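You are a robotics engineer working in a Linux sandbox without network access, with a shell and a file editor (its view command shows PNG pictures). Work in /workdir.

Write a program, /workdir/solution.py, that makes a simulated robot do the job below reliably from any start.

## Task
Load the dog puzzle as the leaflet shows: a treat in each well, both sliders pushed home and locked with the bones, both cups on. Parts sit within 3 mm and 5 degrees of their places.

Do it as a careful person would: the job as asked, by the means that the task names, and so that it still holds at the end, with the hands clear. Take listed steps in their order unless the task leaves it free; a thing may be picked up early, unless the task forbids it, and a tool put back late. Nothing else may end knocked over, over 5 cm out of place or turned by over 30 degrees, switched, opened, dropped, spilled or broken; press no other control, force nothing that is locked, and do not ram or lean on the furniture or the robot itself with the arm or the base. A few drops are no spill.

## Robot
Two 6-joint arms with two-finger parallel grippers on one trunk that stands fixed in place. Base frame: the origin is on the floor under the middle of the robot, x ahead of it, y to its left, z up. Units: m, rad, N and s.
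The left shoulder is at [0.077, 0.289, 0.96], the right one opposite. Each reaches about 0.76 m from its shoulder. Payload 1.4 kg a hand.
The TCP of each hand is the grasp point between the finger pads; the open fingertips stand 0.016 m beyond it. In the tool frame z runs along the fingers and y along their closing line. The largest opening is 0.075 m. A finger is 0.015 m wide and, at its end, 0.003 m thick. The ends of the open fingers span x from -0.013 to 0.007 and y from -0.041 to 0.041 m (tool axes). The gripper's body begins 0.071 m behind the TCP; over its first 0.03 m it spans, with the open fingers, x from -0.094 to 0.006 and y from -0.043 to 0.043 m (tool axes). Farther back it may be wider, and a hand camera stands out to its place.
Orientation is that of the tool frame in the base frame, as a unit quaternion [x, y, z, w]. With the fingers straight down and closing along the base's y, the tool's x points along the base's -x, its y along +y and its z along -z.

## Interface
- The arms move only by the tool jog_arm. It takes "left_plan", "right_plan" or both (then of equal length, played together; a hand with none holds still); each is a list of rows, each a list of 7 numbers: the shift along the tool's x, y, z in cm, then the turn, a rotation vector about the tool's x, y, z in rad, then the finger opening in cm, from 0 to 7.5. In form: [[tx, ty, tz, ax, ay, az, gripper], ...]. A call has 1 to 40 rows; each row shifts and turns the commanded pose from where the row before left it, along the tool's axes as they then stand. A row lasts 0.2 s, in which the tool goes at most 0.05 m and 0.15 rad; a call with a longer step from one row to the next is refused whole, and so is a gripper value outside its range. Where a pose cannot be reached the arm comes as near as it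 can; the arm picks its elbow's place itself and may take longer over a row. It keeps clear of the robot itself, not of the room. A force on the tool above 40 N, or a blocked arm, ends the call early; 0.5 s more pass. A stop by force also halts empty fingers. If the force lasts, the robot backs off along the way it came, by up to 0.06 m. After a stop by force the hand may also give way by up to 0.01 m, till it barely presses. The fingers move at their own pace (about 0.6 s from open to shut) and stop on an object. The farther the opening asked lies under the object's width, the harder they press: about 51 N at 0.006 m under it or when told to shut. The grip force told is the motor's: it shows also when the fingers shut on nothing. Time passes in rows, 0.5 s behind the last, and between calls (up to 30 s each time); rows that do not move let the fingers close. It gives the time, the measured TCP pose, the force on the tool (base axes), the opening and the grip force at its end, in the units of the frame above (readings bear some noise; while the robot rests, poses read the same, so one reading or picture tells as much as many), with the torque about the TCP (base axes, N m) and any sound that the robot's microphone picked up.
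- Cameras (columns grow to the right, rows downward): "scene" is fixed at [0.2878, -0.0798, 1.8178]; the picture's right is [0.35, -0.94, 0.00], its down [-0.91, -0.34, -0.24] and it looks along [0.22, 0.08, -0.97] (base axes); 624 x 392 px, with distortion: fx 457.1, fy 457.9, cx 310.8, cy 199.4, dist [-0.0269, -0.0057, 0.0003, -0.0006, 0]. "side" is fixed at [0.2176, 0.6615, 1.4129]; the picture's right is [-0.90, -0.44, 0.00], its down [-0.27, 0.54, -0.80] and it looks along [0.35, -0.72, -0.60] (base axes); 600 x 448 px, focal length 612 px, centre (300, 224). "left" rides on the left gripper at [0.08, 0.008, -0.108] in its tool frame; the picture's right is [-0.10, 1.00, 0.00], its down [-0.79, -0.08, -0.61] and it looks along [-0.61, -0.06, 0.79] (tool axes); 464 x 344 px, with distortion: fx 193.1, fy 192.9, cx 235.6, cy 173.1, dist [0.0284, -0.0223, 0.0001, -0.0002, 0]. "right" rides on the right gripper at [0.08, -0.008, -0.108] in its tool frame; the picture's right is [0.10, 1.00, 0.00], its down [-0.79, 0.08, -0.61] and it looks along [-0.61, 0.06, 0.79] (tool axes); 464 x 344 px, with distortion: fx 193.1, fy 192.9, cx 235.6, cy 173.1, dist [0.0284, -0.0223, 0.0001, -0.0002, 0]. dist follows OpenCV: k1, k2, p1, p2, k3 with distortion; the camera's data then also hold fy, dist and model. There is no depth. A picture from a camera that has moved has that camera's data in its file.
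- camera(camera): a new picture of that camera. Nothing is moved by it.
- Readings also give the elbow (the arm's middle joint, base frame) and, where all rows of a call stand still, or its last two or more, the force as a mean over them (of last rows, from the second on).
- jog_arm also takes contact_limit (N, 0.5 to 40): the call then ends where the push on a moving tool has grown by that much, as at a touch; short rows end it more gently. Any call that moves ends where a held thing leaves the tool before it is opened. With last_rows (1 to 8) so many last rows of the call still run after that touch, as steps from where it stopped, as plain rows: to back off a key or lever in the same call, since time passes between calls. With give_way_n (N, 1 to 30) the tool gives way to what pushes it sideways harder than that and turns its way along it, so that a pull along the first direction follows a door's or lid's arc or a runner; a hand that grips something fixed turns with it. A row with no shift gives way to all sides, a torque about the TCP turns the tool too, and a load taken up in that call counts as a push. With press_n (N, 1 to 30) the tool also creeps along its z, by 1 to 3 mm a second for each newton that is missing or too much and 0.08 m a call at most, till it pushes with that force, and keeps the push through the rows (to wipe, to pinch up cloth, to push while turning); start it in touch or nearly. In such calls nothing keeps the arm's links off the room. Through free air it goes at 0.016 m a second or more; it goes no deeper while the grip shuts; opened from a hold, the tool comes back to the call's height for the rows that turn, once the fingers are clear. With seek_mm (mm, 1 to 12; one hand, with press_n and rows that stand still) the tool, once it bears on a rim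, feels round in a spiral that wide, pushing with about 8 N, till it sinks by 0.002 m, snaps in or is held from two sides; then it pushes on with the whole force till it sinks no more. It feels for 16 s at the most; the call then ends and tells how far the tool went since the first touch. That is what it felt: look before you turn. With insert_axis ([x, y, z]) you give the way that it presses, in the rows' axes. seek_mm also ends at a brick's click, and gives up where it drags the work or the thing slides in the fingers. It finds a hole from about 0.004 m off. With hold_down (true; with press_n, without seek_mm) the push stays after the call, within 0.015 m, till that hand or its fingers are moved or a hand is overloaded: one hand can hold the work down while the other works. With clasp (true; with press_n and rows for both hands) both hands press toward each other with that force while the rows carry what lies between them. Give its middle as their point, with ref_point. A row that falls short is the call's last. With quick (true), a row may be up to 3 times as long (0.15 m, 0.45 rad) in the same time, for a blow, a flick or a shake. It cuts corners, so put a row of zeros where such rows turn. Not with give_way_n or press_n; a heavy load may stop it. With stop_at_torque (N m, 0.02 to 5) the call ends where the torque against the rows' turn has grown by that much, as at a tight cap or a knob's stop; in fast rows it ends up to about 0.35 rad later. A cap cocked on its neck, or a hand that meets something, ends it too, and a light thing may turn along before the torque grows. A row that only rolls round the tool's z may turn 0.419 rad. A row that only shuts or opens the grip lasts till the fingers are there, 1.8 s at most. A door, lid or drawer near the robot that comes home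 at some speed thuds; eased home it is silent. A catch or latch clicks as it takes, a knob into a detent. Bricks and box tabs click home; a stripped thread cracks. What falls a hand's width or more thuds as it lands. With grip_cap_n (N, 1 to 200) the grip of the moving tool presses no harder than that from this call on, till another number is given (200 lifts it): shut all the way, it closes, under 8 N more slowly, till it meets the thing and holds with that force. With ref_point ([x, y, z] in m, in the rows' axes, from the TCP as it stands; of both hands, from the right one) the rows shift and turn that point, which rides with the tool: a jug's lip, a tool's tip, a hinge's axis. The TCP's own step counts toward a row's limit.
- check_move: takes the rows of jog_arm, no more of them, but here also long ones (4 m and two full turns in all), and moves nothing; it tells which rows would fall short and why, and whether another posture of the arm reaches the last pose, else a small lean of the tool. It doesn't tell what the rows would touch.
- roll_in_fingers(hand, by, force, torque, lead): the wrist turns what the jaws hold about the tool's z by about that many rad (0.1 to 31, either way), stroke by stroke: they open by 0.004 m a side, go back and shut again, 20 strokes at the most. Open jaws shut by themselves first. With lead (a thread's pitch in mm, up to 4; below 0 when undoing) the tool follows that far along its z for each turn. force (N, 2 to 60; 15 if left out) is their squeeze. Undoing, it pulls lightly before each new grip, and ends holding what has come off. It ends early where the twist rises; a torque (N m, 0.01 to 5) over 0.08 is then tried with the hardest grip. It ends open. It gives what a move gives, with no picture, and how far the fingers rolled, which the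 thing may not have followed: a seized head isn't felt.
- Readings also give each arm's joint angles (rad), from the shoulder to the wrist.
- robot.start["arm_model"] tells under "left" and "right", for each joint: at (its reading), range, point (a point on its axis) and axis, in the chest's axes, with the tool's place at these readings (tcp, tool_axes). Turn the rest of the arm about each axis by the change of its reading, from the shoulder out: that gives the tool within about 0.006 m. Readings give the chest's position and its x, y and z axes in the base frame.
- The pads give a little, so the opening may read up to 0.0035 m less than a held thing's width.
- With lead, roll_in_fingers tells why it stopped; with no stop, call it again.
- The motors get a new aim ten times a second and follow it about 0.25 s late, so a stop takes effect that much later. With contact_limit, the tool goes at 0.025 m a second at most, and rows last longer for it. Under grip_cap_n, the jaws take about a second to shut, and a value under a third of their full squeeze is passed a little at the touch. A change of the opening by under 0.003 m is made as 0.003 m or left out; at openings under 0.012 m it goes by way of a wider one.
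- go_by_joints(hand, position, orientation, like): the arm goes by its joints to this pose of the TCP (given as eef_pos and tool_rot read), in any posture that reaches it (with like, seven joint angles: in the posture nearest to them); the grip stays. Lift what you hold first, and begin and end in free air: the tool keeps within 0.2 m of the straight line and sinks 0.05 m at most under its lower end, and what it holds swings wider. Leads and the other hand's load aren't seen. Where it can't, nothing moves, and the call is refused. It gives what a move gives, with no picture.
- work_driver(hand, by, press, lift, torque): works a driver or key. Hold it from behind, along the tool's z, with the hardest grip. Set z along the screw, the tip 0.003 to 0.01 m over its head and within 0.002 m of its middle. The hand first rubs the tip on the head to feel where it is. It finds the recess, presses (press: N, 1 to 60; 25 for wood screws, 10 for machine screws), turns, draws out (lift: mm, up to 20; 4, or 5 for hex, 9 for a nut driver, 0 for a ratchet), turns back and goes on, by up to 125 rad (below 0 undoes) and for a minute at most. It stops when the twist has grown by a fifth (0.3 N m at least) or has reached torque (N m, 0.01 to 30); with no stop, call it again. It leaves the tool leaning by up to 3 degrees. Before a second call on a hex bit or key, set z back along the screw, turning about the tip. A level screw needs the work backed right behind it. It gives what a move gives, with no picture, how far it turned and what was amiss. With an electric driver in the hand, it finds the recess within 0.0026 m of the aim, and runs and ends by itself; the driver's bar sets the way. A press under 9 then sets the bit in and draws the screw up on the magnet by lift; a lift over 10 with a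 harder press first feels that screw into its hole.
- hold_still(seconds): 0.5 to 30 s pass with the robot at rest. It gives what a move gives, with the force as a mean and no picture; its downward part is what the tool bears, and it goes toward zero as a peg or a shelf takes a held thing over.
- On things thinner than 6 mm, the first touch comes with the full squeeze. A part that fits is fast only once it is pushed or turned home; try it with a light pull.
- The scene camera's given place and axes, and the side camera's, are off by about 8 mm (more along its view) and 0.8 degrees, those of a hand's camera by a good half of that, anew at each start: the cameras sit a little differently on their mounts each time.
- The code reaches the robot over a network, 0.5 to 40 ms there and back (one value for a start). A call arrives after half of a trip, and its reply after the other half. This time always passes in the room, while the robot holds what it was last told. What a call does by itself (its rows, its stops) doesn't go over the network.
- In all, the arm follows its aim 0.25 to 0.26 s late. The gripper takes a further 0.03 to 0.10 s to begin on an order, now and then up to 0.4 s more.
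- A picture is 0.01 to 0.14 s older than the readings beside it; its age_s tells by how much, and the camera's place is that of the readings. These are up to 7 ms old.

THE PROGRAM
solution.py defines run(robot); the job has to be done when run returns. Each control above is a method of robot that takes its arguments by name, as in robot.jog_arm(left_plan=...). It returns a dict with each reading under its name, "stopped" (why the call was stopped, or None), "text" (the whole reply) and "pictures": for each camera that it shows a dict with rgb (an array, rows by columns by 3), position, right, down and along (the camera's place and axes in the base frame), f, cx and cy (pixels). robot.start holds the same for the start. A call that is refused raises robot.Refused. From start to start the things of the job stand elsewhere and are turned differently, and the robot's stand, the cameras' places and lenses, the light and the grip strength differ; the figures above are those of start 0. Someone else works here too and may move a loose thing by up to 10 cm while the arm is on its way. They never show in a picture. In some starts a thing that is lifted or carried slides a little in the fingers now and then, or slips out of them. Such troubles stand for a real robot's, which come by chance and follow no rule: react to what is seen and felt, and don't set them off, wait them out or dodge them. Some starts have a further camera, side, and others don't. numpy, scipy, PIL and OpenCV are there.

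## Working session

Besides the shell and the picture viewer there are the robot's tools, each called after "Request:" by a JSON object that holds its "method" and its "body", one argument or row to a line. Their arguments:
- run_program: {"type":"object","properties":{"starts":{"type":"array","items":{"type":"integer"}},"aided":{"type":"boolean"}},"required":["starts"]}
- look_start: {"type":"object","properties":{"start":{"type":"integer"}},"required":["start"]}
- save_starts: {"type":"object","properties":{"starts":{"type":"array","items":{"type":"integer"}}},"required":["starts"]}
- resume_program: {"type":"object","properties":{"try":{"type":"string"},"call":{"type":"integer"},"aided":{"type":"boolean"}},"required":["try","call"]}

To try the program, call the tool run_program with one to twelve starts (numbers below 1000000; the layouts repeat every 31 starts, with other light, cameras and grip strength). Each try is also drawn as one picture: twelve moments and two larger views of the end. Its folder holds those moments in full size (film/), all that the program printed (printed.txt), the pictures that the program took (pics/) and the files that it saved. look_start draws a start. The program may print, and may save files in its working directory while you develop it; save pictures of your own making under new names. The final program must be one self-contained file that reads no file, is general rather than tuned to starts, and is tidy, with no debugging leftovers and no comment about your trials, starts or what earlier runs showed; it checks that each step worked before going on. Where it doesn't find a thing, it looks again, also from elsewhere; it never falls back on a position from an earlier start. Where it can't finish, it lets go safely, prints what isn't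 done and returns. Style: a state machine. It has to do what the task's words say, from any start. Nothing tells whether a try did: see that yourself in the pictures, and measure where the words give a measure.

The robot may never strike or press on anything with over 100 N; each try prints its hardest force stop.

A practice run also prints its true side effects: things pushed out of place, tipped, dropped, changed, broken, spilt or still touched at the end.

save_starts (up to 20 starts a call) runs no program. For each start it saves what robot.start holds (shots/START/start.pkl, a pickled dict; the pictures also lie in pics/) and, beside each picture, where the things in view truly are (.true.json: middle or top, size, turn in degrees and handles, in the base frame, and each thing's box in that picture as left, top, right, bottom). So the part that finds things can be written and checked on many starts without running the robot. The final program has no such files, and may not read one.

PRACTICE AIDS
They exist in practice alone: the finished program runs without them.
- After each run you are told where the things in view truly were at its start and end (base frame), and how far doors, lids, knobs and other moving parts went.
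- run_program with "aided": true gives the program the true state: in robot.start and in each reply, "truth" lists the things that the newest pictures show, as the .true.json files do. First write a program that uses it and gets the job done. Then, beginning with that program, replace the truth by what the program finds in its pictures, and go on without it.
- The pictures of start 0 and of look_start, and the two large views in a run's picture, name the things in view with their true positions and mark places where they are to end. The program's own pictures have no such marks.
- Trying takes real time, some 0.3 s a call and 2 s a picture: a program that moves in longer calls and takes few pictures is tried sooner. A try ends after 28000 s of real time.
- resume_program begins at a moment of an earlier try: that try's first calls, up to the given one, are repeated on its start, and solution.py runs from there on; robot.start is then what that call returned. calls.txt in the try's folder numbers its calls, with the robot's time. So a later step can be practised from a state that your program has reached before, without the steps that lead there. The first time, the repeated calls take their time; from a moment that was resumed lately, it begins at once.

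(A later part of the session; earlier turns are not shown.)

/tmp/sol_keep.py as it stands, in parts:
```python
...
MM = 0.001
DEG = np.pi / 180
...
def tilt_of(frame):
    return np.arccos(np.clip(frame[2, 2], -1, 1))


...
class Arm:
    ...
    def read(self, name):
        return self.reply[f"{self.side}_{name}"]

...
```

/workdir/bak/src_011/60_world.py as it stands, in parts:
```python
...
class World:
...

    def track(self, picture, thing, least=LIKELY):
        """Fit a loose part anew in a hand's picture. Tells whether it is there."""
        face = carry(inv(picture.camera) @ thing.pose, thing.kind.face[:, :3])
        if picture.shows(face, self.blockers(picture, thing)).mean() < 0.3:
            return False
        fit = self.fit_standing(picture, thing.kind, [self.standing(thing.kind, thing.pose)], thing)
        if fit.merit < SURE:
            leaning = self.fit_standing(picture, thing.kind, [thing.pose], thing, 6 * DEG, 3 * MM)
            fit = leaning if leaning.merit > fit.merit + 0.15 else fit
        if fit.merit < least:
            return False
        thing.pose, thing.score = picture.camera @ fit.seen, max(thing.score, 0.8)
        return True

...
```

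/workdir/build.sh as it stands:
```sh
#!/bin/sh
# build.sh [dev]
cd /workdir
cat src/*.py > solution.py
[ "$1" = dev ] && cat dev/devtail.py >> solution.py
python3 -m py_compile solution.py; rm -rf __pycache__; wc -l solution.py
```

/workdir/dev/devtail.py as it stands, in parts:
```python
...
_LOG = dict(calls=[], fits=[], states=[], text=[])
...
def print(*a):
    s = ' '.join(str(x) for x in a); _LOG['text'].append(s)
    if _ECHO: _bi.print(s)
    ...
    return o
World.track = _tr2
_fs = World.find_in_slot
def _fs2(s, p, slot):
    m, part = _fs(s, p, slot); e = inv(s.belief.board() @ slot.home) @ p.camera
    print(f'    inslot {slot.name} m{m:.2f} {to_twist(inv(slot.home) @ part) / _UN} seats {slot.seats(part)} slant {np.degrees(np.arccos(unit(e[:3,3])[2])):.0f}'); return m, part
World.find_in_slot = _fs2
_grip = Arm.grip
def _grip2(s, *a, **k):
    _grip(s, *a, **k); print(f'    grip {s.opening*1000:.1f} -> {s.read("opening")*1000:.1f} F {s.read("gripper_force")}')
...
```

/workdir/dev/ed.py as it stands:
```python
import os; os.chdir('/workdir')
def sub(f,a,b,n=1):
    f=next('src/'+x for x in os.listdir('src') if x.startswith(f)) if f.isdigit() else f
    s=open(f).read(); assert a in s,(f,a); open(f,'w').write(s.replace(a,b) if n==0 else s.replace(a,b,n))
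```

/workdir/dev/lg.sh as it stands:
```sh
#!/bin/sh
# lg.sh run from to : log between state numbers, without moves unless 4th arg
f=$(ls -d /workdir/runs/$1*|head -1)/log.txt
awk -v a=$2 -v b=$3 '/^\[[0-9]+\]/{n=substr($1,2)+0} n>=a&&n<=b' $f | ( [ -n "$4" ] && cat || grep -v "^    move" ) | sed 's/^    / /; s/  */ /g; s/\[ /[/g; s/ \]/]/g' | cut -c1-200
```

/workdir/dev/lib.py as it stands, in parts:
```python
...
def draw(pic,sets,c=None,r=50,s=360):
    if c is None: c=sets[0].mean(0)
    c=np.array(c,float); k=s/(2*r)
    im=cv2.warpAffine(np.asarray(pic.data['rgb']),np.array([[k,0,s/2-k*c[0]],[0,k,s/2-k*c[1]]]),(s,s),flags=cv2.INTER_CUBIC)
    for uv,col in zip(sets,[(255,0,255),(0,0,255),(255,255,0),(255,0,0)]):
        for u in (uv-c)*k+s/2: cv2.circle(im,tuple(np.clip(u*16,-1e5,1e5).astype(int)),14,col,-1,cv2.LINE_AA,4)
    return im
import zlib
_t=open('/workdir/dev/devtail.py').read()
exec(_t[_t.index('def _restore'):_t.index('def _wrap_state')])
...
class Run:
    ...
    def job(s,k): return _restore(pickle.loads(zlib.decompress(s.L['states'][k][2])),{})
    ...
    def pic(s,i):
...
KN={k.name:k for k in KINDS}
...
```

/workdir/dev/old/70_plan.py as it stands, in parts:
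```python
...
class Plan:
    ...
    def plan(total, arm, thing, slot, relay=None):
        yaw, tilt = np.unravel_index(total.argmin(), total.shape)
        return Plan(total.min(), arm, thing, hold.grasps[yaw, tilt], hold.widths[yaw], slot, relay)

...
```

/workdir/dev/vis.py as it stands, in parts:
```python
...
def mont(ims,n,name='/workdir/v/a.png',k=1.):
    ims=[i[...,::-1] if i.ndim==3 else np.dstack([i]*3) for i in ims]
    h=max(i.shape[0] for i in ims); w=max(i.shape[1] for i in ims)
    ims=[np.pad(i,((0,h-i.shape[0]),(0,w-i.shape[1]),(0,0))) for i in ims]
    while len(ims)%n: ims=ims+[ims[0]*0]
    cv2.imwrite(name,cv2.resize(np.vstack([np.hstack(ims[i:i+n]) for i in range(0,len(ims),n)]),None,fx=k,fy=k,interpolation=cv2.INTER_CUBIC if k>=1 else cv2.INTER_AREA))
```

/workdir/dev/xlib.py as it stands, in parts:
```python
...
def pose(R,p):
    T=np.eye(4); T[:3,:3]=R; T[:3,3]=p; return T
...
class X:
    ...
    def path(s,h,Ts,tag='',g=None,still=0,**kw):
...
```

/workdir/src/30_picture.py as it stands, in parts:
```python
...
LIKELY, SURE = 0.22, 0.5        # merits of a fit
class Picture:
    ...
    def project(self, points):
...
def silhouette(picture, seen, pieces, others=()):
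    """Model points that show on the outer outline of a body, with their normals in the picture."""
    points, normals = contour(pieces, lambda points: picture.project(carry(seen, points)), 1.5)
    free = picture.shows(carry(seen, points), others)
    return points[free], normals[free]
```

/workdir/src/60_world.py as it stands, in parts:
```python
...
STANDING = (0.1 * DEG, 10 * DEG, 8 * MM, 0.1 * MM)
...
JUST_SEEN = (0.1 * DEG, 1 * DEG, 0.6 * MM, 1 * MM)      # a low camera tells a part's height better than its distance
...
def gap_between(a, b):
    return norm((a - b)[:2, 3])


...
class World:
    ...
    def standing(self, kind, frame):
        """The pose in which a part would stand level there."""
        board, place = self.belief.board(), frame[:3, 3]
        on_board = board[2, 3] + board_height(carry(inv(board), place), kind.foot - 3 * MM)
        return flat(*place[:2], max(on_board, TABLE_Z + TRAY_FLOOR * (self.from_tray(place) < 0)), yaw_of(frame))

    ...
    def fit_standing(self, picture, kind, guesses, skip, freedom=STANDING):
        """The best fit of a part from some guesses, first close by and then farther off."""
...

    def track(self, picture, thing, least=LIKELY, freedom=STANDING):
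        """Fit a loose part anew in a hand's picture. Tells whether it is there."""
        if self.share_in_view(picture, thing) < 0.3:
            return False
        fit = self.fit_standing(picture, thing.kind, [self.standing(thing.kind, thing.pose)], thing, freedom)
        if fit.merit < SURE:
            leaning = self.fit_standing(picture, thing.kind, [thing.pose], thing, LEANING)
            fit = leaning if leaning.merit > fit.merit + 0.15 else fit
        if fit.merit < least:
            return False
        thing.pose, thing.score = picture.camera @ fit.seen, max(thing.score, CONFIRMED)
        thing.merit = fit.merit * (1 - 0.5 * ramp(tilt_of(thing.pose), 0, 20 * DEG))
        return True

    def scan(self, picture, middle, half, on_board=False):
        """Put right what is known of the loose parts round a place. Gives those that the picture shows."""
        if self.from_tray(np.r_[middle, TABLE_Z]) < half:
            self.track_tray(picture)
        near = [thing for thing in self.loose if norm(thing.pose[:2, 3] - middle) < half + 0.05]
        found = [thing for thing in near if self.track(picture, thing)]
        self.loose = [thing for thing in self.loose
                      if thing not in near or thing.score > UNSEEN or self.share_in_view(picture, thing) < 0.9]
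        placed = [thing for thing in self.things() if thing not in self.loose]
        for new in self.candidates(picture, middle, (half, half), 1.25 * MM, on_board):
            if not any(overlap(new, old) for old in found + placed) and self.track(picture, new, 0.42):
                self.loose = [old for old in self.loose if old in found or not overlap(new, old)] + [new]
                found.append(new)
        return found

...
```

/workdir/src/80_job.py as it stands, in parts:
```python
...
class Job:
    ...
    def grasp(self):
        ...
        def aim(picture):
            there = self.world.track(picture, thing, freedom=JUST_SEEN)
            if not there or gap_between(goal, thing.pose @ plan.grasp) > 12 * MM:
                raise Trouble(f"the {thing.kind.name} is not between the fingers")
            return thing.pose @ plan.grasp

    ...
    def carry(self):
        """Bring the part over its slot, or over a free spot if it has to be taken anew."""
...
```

```bash
cd /workdir/dev; cat s.py; cat ../src/40_finders.py | sed -n 1,154p; sh lg.sh 024_start131 113 114 m | cut -c1-150;  sh lg.sh 025_start136 125 126 m | cut -c1-150; sh lg.sh 025_start144 2 5 m | cut -c1-250
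```

```text
# s.py run i,j,k [r] : pictures with their fits
from lib import *
R=Run(sys.argv[1]); I=[int(x) for x in sys.argv[2].split(',')]; r=int(sys.argv[3]) if len(sys.argv)>3 else 0
def one(i):
    im=R.data(i)['rgb']
    if r: im=cv2.resize(im[max(0,195-r):195+r,max(0,235-r):235+r],(330,330),interpolation=cv2.INTER_CUBIC)
    im=np.ascontiguousarray(im); cv2.putText(im,str(i),(3,14),0,.5,(255,255,255),1); return im
mont([one(i) for i in I],4 if r else 3)


# ---------------------------------------------------------------- finding the board, the fingers and the parts

def bodies(kind, seen):
    """The planes of a part's pieces in the camera's frame."""
    return [planes @ inv(seen) for planes in kind.planes]


def fit_board(picture, seen, reaches, sigma, others=(), anchor=None, prior=None):
    def outline(seen):
        points, away, sort = BOARD_EDGES[:, :3], BOARD_EDGES[:, 3:6], BOARD_EDGES[:, 6]
        eye = inv(seen)[:3, 3]
        keep = picture.shows(carry(seen, points), others) & ~board_hides(eye, points)
        points, away, sort = points[keep], away[keep], sort[keep, None]
        skyline = (sort == OUTER) & (((eye - points) * away).sum(1, keepdims=True) < 0)

        def judge(inner, outer, step):
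            before, after = like_board(inner), like_board(outer)
            teal = step[..., 0] - step[..., 1:].mean(-1)
            fitness = np.where(sort == PAINT, after * (inner[..., 0] > 1.3 * outer[..., 0]),
                               before * np.where(skyline, 1 - after, after))
            return np.where(skyline, teal, -step.mean(-1)), fitness

        return points, outward(picture, seen, points, np.cross(away, UP), away), judge

    return fit_edges(picture, seen, outline, reaches, sigma, anchor, prior)


def fit_tray(picture, seen, reaches, others=()):
    """Fit the outline of the grey tray on the brown table. A wall that faces the camera mirrors the table below."""
    def judge(inner, outer, step):
        return step @ (2, -1, -1), ramp(chroma(outer)[0] - chroma(inner)[0], 0.02, 0.15)

    def outline(seen):
        points, away = TRAY_EDGES[:, :3], TRAY_EDGES[:, 3:]
        facing = ((inv(seen)[:3, 3] - points) * away).sum(1, keepdims=True) > 0
        points = points + np.where(facing, 0.6, 1) * TRAY_RIM * UP
        keep = picture.shows(carry(seen, points), others)
        return points[keep], outward(picture, seen, points[keep], np.cross(away[keep], UP), away[keep]), judge

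    return fit_edges(picture, seen, outline, reaches, [0.2 * DEG, 0.2 * DEG, 3 * DEG, 10 * MM, 10 * MM, 0.5 * MM])


def fit_fingers(picture, seen, opening):
    points, tangents, away = finger_outline(opening)

    def judge(inner, outer, step):
        a, b, light = chroma(inner)
        dark_grey = ramp(-np.hypot(a, b), -0.32, -0.17) * ramp(-light, -120, -80)
        return norm(step, axis=-1), dark_grey * ramp(norm(outer - inner, axis=-1), 8, 25)

    def outline(seen):
        return points, outward(picture, seen, points, tangents, away), judge

    return fit_edges(picture, seen, outline, (14, 10, 7, 5, 3, 2), [0.4 * DEG] * 3 + [5 * MM] * 3)


def on_outline(picture, seen, pieces, points):
    """Which of a body's points lie on its outer outline."""
    pixels = picture.project(carry(seen, points))
    within = np.zeros(len(points), bool)
    for piece in pieces:
        within |= inside_hull(ConvexHull(picture.project(carry(seen, piece))).equations, pixels, -1.2)
    return ~within


def fit_part(picture, kind, seen, reaches, sigma, anchor=None, prior=None, others=()):
    def outline(seen):
        eye = inv(seen)[:3, 3]
        points, away = kind.rims[:, :3], kind.rims[:, 3:]
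        keep = picture.shows(carry(seen, points), others) & (eye[2] > points[:, 2])
        for planes in kind.planes:
            keep &= ~hides(planes, eye, points + 0.6 * MM * (away + UP))
        keep &= ~on_outline(picture, seen, kind.pieces, points)
        points, away = points[keep], away[keep]
        outer_points, outer_normals = silhouette(picture, seen, kind.pieces, others)
        normals = np.vstack([outward(picture, seen, points, np.cross(away, UP), away), outer_normals])
        within = np.arange(len(normals))[:, None] < len(points)

        def judge(inner, outer, step):
            beyond = kind.like(outer)
            return norm(step, axis=-1), kind.like(inner) * np.where(within, 0.4 + 0.6 * beyond, 1 - 0.6 * beyond)

        return np.vstack([points, outer_points]), normals, judge

    return fit_edges(picture, seen, outline, reaches, sigma, anchor, prior)


def match_face(picture, kind, middle, half, floor, cell):
    """Rate every place round `middle` for a part. Gives the scores, the best yaws and the places."""
    rgb, valid, places = picture.from_above(middle, half, floor + kind.face[0, 2], cell)
    level = np.log(np.maximum(rgb, 0) + 25)
    gx, gy = (cv2.Sobel(level, cv2.CV_32F, *order) / 8 for order in ((1, 0), (0, 1)))
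    energy = (gx * gx + gy * gy).sum(-1) + (18 * cell) ** 2 + 0.012 ** 2
    directions = [(gx * gx - gy * gy).sum(-1) / energy * valid, 2 * (gx * gy).sum(-1) / energy * valid]
    colour = (kind.like(rgb) * valid).astype(np.float32)
    if colour.sum() * cell ** 2 < 0.5 * kind.foot ** 2:
        return 0 * colour, 0 * colour, places
    ray = places.mean((0, 1)) - picture.camera[:3, 3]
    radius = int(kind.radius / cell + 6 * MM / cell) + 1
    grid = np.stack(np.meshgrid(*[np.arange(-radius, radius + 1)] * 2), -1)
    scores = []
    yaws = np.arange(0, kind.period, 10 * DEG) if kind.period else np.zeros(1)
    for yaw in yaws:
        points, away = kind.face_seen(yaw, ray)
        offsets = grid[:, :, None] - points / cell
        near = np.prod(np.maximum(1 - np.abs(offsets), 0), -1) / len(points)
        angle = 2 * np.arctan2(away[:, 1], away[:, 0])
        edge = sum(cv2.filter2D(image, -1, (near @ wave(angle)).astype(np.float32))
                   for image, wave in zip(directions, (np.cos, np.sin)))
        nearest = norm(offsets, axis=-1).argmin(-1)
        beyond = ((grid * cell - points[nearest]) * away[nearest]).sum(-1)
        inner, outer = (cv2.filter2D(colour, -1, (zone / max(zone.sum(), 1)).astype(np.float32))
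                        for zone in (beyond < -1.5 * MM, (beyond > 2 * MM) & (beyond < 6 * MM)))
        scores.append(ramp(inner, 0.2, 0.6) * ((1 - kind.colour_weight) * edge + kind.colour_weight * (inner - outer)))
    return np.max(scores, 0), yaws[np.argmax(scores, 0)], places


def peaks(scores, yaws, places, floor, least, spacing):
    """The best matches as (score, pose), no two nearer than `spacing`."""
    scores, found = scores.copy(), []
    while scores.max() > least and len(found) < 8:
        best = np.unravel_index(scores.argmax(), scores.shape)
        found.append((float(scores[best]), flat(*places[best][:2], floor, yaws[best])))
        scores[norm(places - places[best], axis=-1) < spacing] = 0
    return found


def match_rectangle(mask, valid, places, half, cell):
    """The pose of the rectangle that a mask fills best, and how well."""
    image = ((2 * mask - 1) * valid).astype(np.float32)
    radius = int(norm(half) / cell) + 6
    grid = np.stack(np.meshgrid(*[np.arange(-radius, radius + 1) * cell] * 2), -1)

    def rate(yaw):
        beyond = box_distance(grid @ rot([0, 0, yaw])[:2, :2], half, 15 * MM)
        inner, outer = (beyond < 0) & (beyond > -0.04), (beyond > 0) & (beyond < 0.012)
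        scores = cv2.filter2D(image, -1, (0.7 * inner / inner.sum() - 0.3 * outer / outer.sum()).astype(np.float32))
        best = np.unravel_index(scores.argmax(), scores.shape)
        return float(scores[best]), yaw, tuple(places[best])

    _, yaw, _ = max(map(rate, np.arange(0, np.pi, 6 * DEG)))
    score, yaw, place = max(map(rate, yaw + np.arange(-4, 5) * DEG))
    return score, flat(*place, yaw)


def search_board(picture, middle, half, reaches, sigma, others=()):
    """Find the board anywhere in a region, whichever way round it lies."""
    rgb, valid, places = picture.from_above(middle, half, TABLE_Z + BOARD_HEIGHT, 4 * MM)
    _, rough = match_rectangle(like_board(rgb), valid, places, BOARD_HALF, 4 * MM)
    guesses = [inv(picture.camera) @ rough @ flat(0, 0, 0, turn) for turn in (0, np.pi)]
    return max((fit_board(picture, seen, reaches, sigma, others, seen) for seen in guesses),
               key=lambda fit: fit.agree)
[113] call 348 t=679 APPROACH
 move l to [290.5 434.3 955.2] err [2.6 1.8 1.9] 0.14deg F [3.0, 1.4, 1.9] op 74.9
 move r to [634.3 -126.9 831.] err [-1.1 1.9 1.1] 0.28deg F [-1.8, -0.9, -0.1] op 74.9
 pic 351 board 116 0.65 jump 0.30deg 1.2mm
 track bone [640.8 -123.2] ok 137 m0.60 n2 [2.1 -4.5 -0.1] tilt 0.0
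 track cup [579.7 -70.2] ok 208 m0.61 n1 [-2.2 0.2 -0.1] tilt 0.0
 track cup [584.4 -146.1] ok 108 m0.71 n1 [-2. 0.2 -0.] tilt 0.1
 plan 9.6 right bone [642.9 -127.7 739.9] tilt 35 yaw 25 w 45 
[114] call 352 t=696 GRASP
 grip 61.0 -> 60.1 F 0.0
 move r to [636.1 -130.9 787.] err [-0.5 0.6 3.7] 0.40deg F [-0.4, -0.5, -0.1] op 60.1
 pic 355 no board
 track bone [642.9 -127.7] ok 119 m0.49 n12 [0.8 0.2 -0.3] tilt 0.0
 move r to [636.9 -130.7 786.6] err [-0.4 0.2 0.5] 0.11deg F [-2.4, -1.5, 0.9] op 60.1
 pic 357 no board
 track bone [643.7 -127.5] NO 114 m0.30 n12 [0. 0. 0.] tilt 0.0
grasp ended early: the bone is not between the fingers
[125] call 388 t=786 APPROACH
 move r to [638.4 -164.2 852.7] err [0.2 0.3 2.4] 0.32deg F [-1.4, -0.7, 0.0] op 75.0
 pic 390 no board
 track cup [645.8 -162.9] ok 141 m0.55 n1 [-1.2 -0.6 -0.] tilt 0.0
 plan 6.5 right cup [644.6 -163.4 740.] tilt 35 yaw 10 w 18 
[126] call 391 t=794 GRASP
 grip 34.4 -> 34.8 F 0.2
 move r to [637.2 -164.7 789.] err [0.4 0.2 2.9] 0.37deg F [-0.5, 0.0, 0.5] op 34.8
 pic 393 no board
 track cup [644.6 -163.4] NO 93 m0.23 n12 [0. 0. 0.] tilt 0.0
grasp ended early: the cup is not between the fingers
[2] call 34 t=79 SURVEY
 move l to [272.5 432.4 957.7] err [-0.9 -0.6 0.8] 0.49deg F [3.7, 0.9, 1.7] op 75.1
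 board [473.8 183.9] -76.9 tray [544.1 -129.3] s(540,-42)0.96 s(538,-198)0.95 b(599,-130)0.78 b(526,-130)0.78 c(711,-200)0.70 c(610,-72)0.62 t(470,-106)0.90 t(470,-53)0.89 t(470,-157)0.84 t(474,-235)0
[3] call 36 t=85 CHOOSE
 plan 3.9 left treat [271.2 9.6 740.] tilt -7 yaw -40 w 23 
[4] call 36 t=85 APPROACH
 move l to [270.2 10.5 829.8] err [1. -2.1 0.1] 0.70deg F [0.1, 0.7, 0.4] op 75.1
 pic 37 board 186 0.86 jump 0.31deg 0.8mm
 track treat [271.2 9.6] ok 45 m0.38 n12 [-6.4 -4.2 -0.] tilt 0.0
 track fallen treat [266.4 3.2] NO 30 m0.33 n12 [0. 0. 0.] tilt 0.0
 track fallen treat [292. 3.2] NO 32 m0.30 n12 [0. 0. 0.] tilt 0.0
 plan 2.4 left treat [264.8 5.4 740.] tilt -7 yaw -40 w 23 
[5] call 38 t=96 GRASP
 grip 34.0 -> 34.5 F 0.1
 move l to [263.8 6.3 758.9] err [0.1 -0.8 0.9] 0.14deg F [0.6, 0.2, 1.5] op 34.5
 pic 40 no board
 track treat [264.8 5.4] NO 39 m0.14 n12 [0. 0. 0.] tilt 0.0
grasp ended early: the treat is not between the fingers
```

```bash
cd /workdir/dev; cat > s2.py <<'E'
# s2.py run:i:kind[:r] ... : best fit of that kind in that picture
from lib import *
ims=[]
for a in sys.argv[1:]:
    n,i,kind,*r=a.split(':'); R=Run(n); i=int(i); p=R.pic(i); K=KN[kind]
    F=[f for f in R.fits if f[0]==i and f[1]==kind]; f=max(F,key=lambda f:f[7])
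    pts=np.vstack([K.rims[::3,:3],silhouette(p,f[3],K.pieces)[0][::4]]); uv=p.project(carry(f[3],pts))
    im=draw(p,[uv],None,int(r[0]) if r else 55,400); cv2.putText(im,f'{n[4:]} {i} m{f[7]:.2f}',(3,14),0,.5,(255,255,255),1,cv2.LINE_AA); ims.append(im)
mont(ims,3)
E
python3 s2.py 024_start131:355:bone 024_start131:357:bone 025_start136:393:cup:70 025_start138:349:bone 025_start138:358:bone 025_start144:37:treat:40
```

```text
(no output)
```

View /workdir/v/a.png

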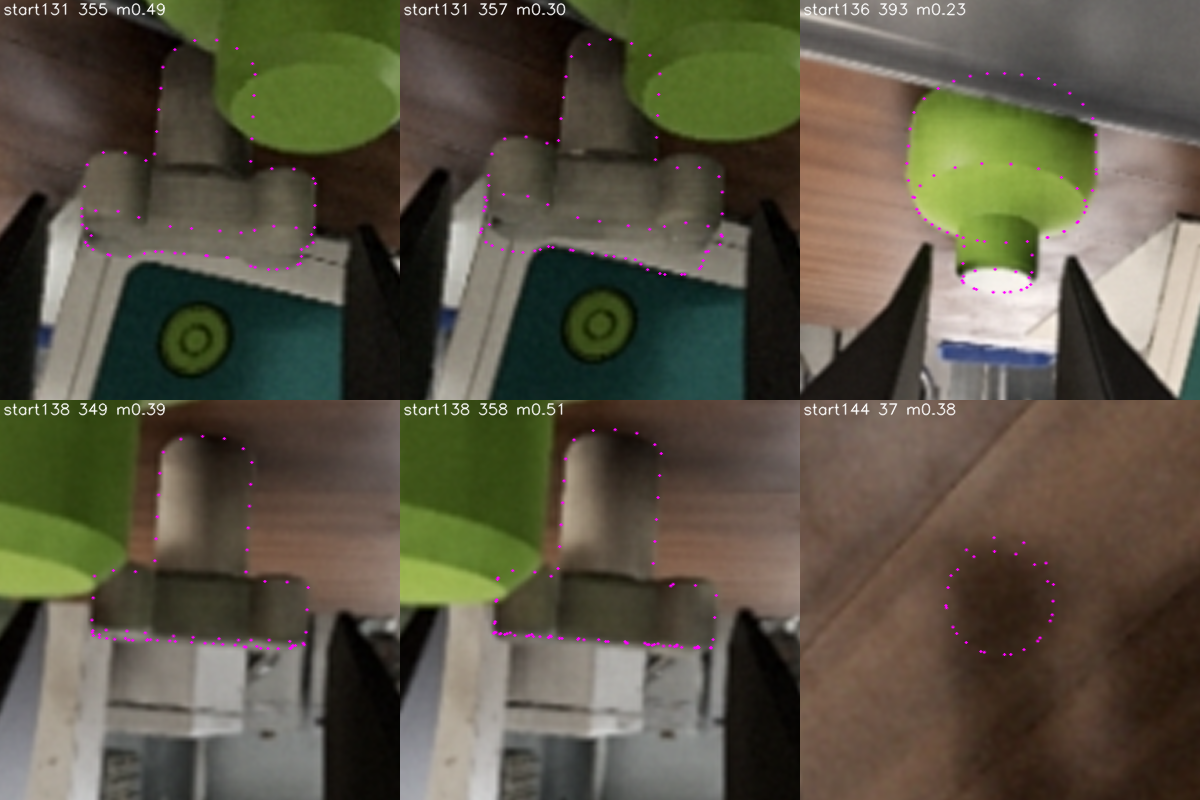

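```bash
cd /workdir/dev; sed -n 1,156p ../src/30_picture.py | grep -n -A200 "^LIKELY\|^SURE\|^class Fit\|^@dataclass" | head -90; cat > g3.py <<'E'
from lib import *
np.set_printoptions(precision=1, suppress=True)
A=[]
for d in sorted(sum((glob.glob('/workdir/runs/'+p+'*') for p in sys.argv[1:]),[])):
    if not os.path.exists(d+'/log.txt'): continue
    R=Run(os.path.basename(d)); S=R.L['states']
    for k in range(len(S)-1):
        if S[k][1]!='grasp': continue
        j=R.job(k); th=j.plan.thing; I=[i for i in range(S[k][0],S[k+1][0]) if R.calls[i][0]=='camera']
        if not I: continue
        i=I[0]; p=R.pic(i); w=j.world
        f=w.fit_standing(p,th.kind,[w.standing(th.kind,th.pose)],th,JUST_SEEN)
        C=[t for t in R.calls[i][2].get('truth') or [] if th.kind.part.name in t['name']]
        there=any(norm(np.array(t['centre'])[:2]-th.pose[:2,3])<.016 for t in C)
        A.append((th.kind.name,there,f.merit,gap_between(p.camera@f.seen,th.pose)/MM,tilt_of(th.pose)/DEG,os.path.basename(d),i))
for n in KN:
    M=np.array([a[2] for a in A if a[0]==n and a[1]]); print(n,len(M),np.sort(M)[:8].round(2).tolist(),'absent',[round(a[2],2) for a in A if a[0]==n and not a[1]])
print([a for a in A if a[4]>1.5 or a[3]>5])
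E
python3 g3.py 024 025
```

```text
5:LIKELY, SURE = 0.22, 0.5        # merits of a fit
6-
7-
8-class Picture:
9-    """One picture with its lens. Poses called `seen` are given in the camera's frame."""
10-
11-    def __init__(self, data):
12-        self.data = data
13-        self.rgb = cv2.GaussianBlur(np.asarray(data["rgb"], np.float32), (0, 0), 0.6)
14-        self.size = np.array(self.rgb.shape[1::-1])
15-        self.focal = np.array([data["f"], data.get("fy", data["f"])])
16-        self.centre = np.array([data["cx"], data["cy"]])
17-        self.dist = np.array(data.get("dist", np.zeros(5)), float)
18-        axes = np.c_[data["right"], data["down"], data["along"]]
19-        self.told = pose(squared(axes), data["position"])
20-        self.camera = self.told
21-        self.blockers = []          # the gripper's pieces, as planes
22-        self.board = None           # the board's pose, where it may hide things
23-
24-    def project(self, points):
25-        xy = points[..., :2] / np.maximum(points[..., 2:], 0.005)
26-        x, y = xy[..., 0], xy[..., 1]
27-        k1, k2, p1, p2, k3 = self.dist
28-        r2 = np.minimum(x * x + y * y, 2.6)
29-        radial = 1 + r2 * (k1 + r2 * (k2 + r2 * k3))
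30-        bent = np.stack([x * radial + 2 * p1 * x * y + p2 * (r2 + 2 * x * x),
31-                         y * radial + 2 * p2 * x * y + p1 * (r2 + 2 * y * y)], -1)
32-        return bent * self.focal + self.centre
33-
34-    def sample(self, pixels, image=None):
35-        pixels = np.asarray(pixels, np.float32)
36-        return cv2.remap(self.rgb if image is None else image, pixels[..., 0], pixels[..., 1],
37-                         cv2.INTER_CUBIC, borderMode=cv2.BORDER_REPLICATE)
38-
39-    def shows(self, points, others=()):
40-        """Which points (camera frame) lie in the picture, behind neither the gripper nor other bodies."""
41-        pixels = self.project(points)
42-        good = (points[:, 2] > 0.03) & (pixels > 3).all(1) & (pixels < self.size - 4).all(1)
43-        for planes in [*self.blockers, *others]:
44-            good[good] = ~hides(planes, np.zeros(3), points[good], 1.0 * MM)
45-        if self.board is not None:
46-            local = inv(self.board) @ self.camera
47-            good[good] = ~board_hides(local[:3, 3], carry(local, points[good]))
48-        return good
49-
50-    def from_above(self, middle, half, z, cell):
51-        """The picture laid on the level plane at height z: colours, what is valid, and the places."""
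52-        xs, ys = (np.arange(-round(h / cell), round(h / cell) + 1) * cell + m for m, h in zip(middle, half))
53-        places = np.stack(np.meshgrid(xs, ys, [z]), -1)[:, :, 0]
54-        points = carry(inv(self.camera), places)
55-        coarse = points[::3, ::3]
56-        valid = self.shows(coarse.reshape(-1, 3)).reshape(coarse.shape[:2])
57-        valid = cv2.erode(valid.astype(np.uint8), np.ones((2, 2))).repeat(3, 0).repeat(3, 1)
58-        return self.sample(self.project(points)), valid[:len(ys), :len(xs)] > 0, places
59-
60-    def clarity(self, pixels, normals):
61-        """How plainly the picture has edges across these normals: near 1 on a real outline, near 0 on a pattern."""
62-        steps = np.stack([normals, -normals, normals[:, ::-1] * (1, -1), normals[:, ::-1] * (-1, 1)], 1)
63-        level = np.log(np.maximum(self.sample(pixels[:, None] + steps), 0) + 15)
64-        across, along = (((level[:, k] - level[:, k + 1]) ** 2).sum(-1) for k in (0, 2))
65-        return float(np.mean((across - along) / (across + along + 0.12 ** 2)))
66-
67-    def find_edges(self, pixels, normals, reach, judge):
68-        """Look along each normal for the best edge; give its place and whether there is one.
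69-
70-        judge(inner, outer, step) rates the colours on the two sides of each possible edge.
71-        """
72-        along = np.arange(-reach - 2, reach + 2.01, 0.5)
73-        colours = self.sample(pixels[:, None] + normals[:, None] * along[:, None])
74-        step = colours[:, 5:-3] - colours[:, 3:-5]
75-        strength, fitness = judge(colours[:, :-8], colours[:, 8:], step)
76-        peak = np.zeros(strength.shape, bool)
77-        peak[:, 1:-1] = (strength[:, 1:-1] >= strength[:, 2:]) & (strength[:, 1:-1] > strength[:, :-2])
78-        along = along[4:-4]
79-        score = np.sqrt(np.maximum(strength, 0)) * fitness * peak * np.exp(-0.7 * (along / reach) ** 2)
80-        rows, best = np.arange(len(pixels)), np.clip(score.argmax(1), 1, len(along) - 2)
81-        before, at, after = (strength[rows, best + k] for k in (-1, 0, 1))
82-        offset = along[best] + 0.25 * np.clip((before - after) / np.minimum(before - 2 * at + after, -1e-6), -1, 1)
83-        return pixels + normals * offset[:, None], (score[rows, best] > 0.5) & (at > 2.5)
84-
85-
86:@dataclass
87:class Fit:
88-    seen: np.ndarray
89-    agree: int = 0              # edge points that lie on the model
90-    share: float = 0.0          # their share of the points that should show
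91-    clarity: float = 0.0
92-    anchor: np.ndarray = None   # the frame in which the information is given
93-    information: np.ndarray = None
94-
cup 63 [0.22, 0.32, 0.35, 0.37, 0.41, 0.43, 0.44, 0.45] absent [0.44, 0.75]
slider 65 [0.48, 0.5, 0.5, 0.53, 0.53, 0.54, 0.54, 0.54] absent [0.0, 0.72, 0.64, 0.64]
bone 75 [0.29, 0.29, 0.31, 0.32, 0.32, 0.34, 0.34, 0.38] absent [0.72, 0.71, 0.55]
treat 136 [0.21, 0.22, 0.24, 0.27, 0.27, 0.28, 0.3, 0.32] absent [0.0, 0.0, 0.0, 0.06, 0.1, 0.71]
[('bone', True, 0.5072060684363047, np.float64(5.296275261303301), np.float64(0.010215383388119387), '024_start134', 262), ('treat', True, 0.570632289899023, np.float64(5.485691587454232), np.float64(0.00036716634673280944), '024_start135', 150), ('treat', False, 0.05602837626526996, np.float64(7.006031467581344), np.float64(0.005622932883796379), '025_start142', 75), ('treat', False, 0.10213647138925247, np.float64(6.76091985438858), np.float64(0.0012383847680067408), '025_start144', 40)]
```

```bash
cd /workdir; cat > /tmp/e.py <<'E'
from ed import *
sub('30','LIKELY, SURE = 0.22, 0.5        # merits of a fit','FAINT, LIKELY, SURE = 0.13, 0.22, 0.5       # merits of a fit')
sub('60','''    def track(self, picture, thing, least=LIKELY, freedom=STANDING):''','''    def track(self, picture, thing, least=LIKELY):''')
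sub('60','''[self.standing(thing.kind, thing.pose)], thing, freedom)
        if fit.merit < SURE:''','''[self.standing(thing.kind, thing.pose)], thing)
        if fit.merit < SURE:''')
sub('60','''    def scan(self, picture, middle, half, on_board=False):''','''    def confirm(self, picture, thing):
        """Fit a part that was just seen once more, between the fingers and in their shade. Tells whether it is there."""
        guesses = [self.standing(thing.kind, thing.pose)] + [thing.pose] * int(tilt_of(thing.pose) > DEG)
        fit = self.fit_standing(picture, thing.kind, guesses, thing, JUST_SEEN)
        if fit.merit > FAINT:
            thing.pose = picture.camera @ fit.seen
        return fit.merit > FAINT

    def scan(self, picture, middle, half, on_board=False):''')
sub('80','''            there = self.world.track(picture, thing, freedom=JUST_SEEN)
            if not there or gap_between(goal, thing.pose @ plan.grasp) > 12 * MM:''','''            if not self.world.confirm(picture, thing) or gap_between(goal, thing.pose @ plan.grasp) > 12 * MM:''')
E
PYTHONPATH=/workdir/dev python3 /tmp/e.py
python3 - <<'E'
p='/workdir/dev/devtail.py'; t=open(p).read()
t=t.replace("World.track = _tr2\n","""World.track = _tr2
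_cf = World.confirm
def _cf2(s, p, t):
    b = t.pose; n = len(_LOG['fits']); o = _cf(s, p, t); F = _LOG['fits'][n:]
    f = max(F, key=lambda f: f[7]); print(f'    confirm {t.kind.name} {b[:2,3]*1000} {"ok" if o else "NO"} {f[4]} m{f[7]:.2f} n{len(F)} {(t.pose-b)[:3,3]*1000} tilt {tilt_of(t.pose)/DEG:.1f}')
    return o
World.confirm = _cf2
""")
open(p,'w').write(t)
E
sed -n 94,160p src/30_picture.py; ./build.sh dev
```

```text
    @property
    def merit(self):
        return self.share * self.clarity if self.agree >= 14 else 0.0


def best_fit(fits):
    """The best of some fits, which are made only till one is beyond doubt."""
    best = next(fits)
    while best.merit < SURE and (fit := next(fits, None)):
        best = max(best, fit, key=lambda fit: fit.merit)
    return best


def fit_edges(picture, seen, outline, reaches, sigma, anchor=None, prior=None):
    """Move a model till its outline lies on the picture's edges.

    outline(seen) gives model points, their normals in the picture and a judge for find_edges.
    The pose stays near `prior` by `sigma` (3 turns, 3 shifts) in the frame `anchor`.
    """
    prior = seen if prior is None else prior
    anchor = prior if anchor is None else anchor
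    base = inv(anchor) @ prior
    twist = to_twist(inv(anchor) @ seen @ inv(base))
    stiffness = np.diag(1 / np.square(sigma))
    for reach in reaches:
        points, all_normals, judge = outline(seen)
        if len(points) < 8:
            return Fit(seen)
        edges, found = picture.find_edges(picture.project(carry(seen, points)), all_normals, reach, judge)
        local, edges, normals = carry(base, points[found]), edges[found], all_normals[found]
        for _ in range(4):
            arms = local @ rot(twist[:3]).T
            placed = carry(anchor, arms + twist[3:])
            pixels = picture.project(placed)
            miss = ((pixels - edges) * normals).sum(1)
            slope = np.stack([((picture.project(placed + 1e-6 * axis) - pixels) * normals).sum(1)
                              for axis in anchor[:3, :3].T], 1) / 1e-6
            jacobian = np.c_[np.cross(arms, slope), slope]
            weight = 1 / (1 + (miss / (0.4 * reach)) ** 2) ** 2 / (0.4 * reach) ** 2
            information = jacobian.T @ (jacobian * weight[:, None])
            change = -np.linalg.solve(information + stiffness, jacobian.T @ (weight * miss) + stiffness @ twist)
            twist = np.r_[rotvec(rot(change[:3]) @ rot(twist[:3])), twist[3:] + change[3:]]
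        seen = anchor @ from_twist(twist) @ base
    agree = int((np.abs(miss) < 0.8).sum())
    clarity = picture.clarity(picture.project(carry(seen, points)), all_normals)
    return Fit(seen, agree, agree / len(points), clarity, anchor, information)


def outward(picture, seen, points, tangents, away):
    """Normals in the picture of model edges, pointing to the side of `away`."""
    pixels = picture.project(carry(seen, points))
    run = picture.project(carry(seen, points + 1e-4 * tangents)) - pixels
    normals = unit(np.c_[run[:, 1], -run[:, 0]])
    side = ((picture.project(carry(seen, points + 1e-4 * away)) - pixels) * normals).sum(1)
    return normals * np.where(side < 0, -1, 1)[:, None]


def silhouette(picture, seen, pieces, others=()):
    """Model points that show on the outer outline of a body, with their normals in the picture."""
    points, normals = contour(pieces, lambda points: picture.project(carry(seen, points)), 1.5)
    free = picture.shows(carry(seen, points), others)
    return points[free], normals[free]
2337 solution.py
```

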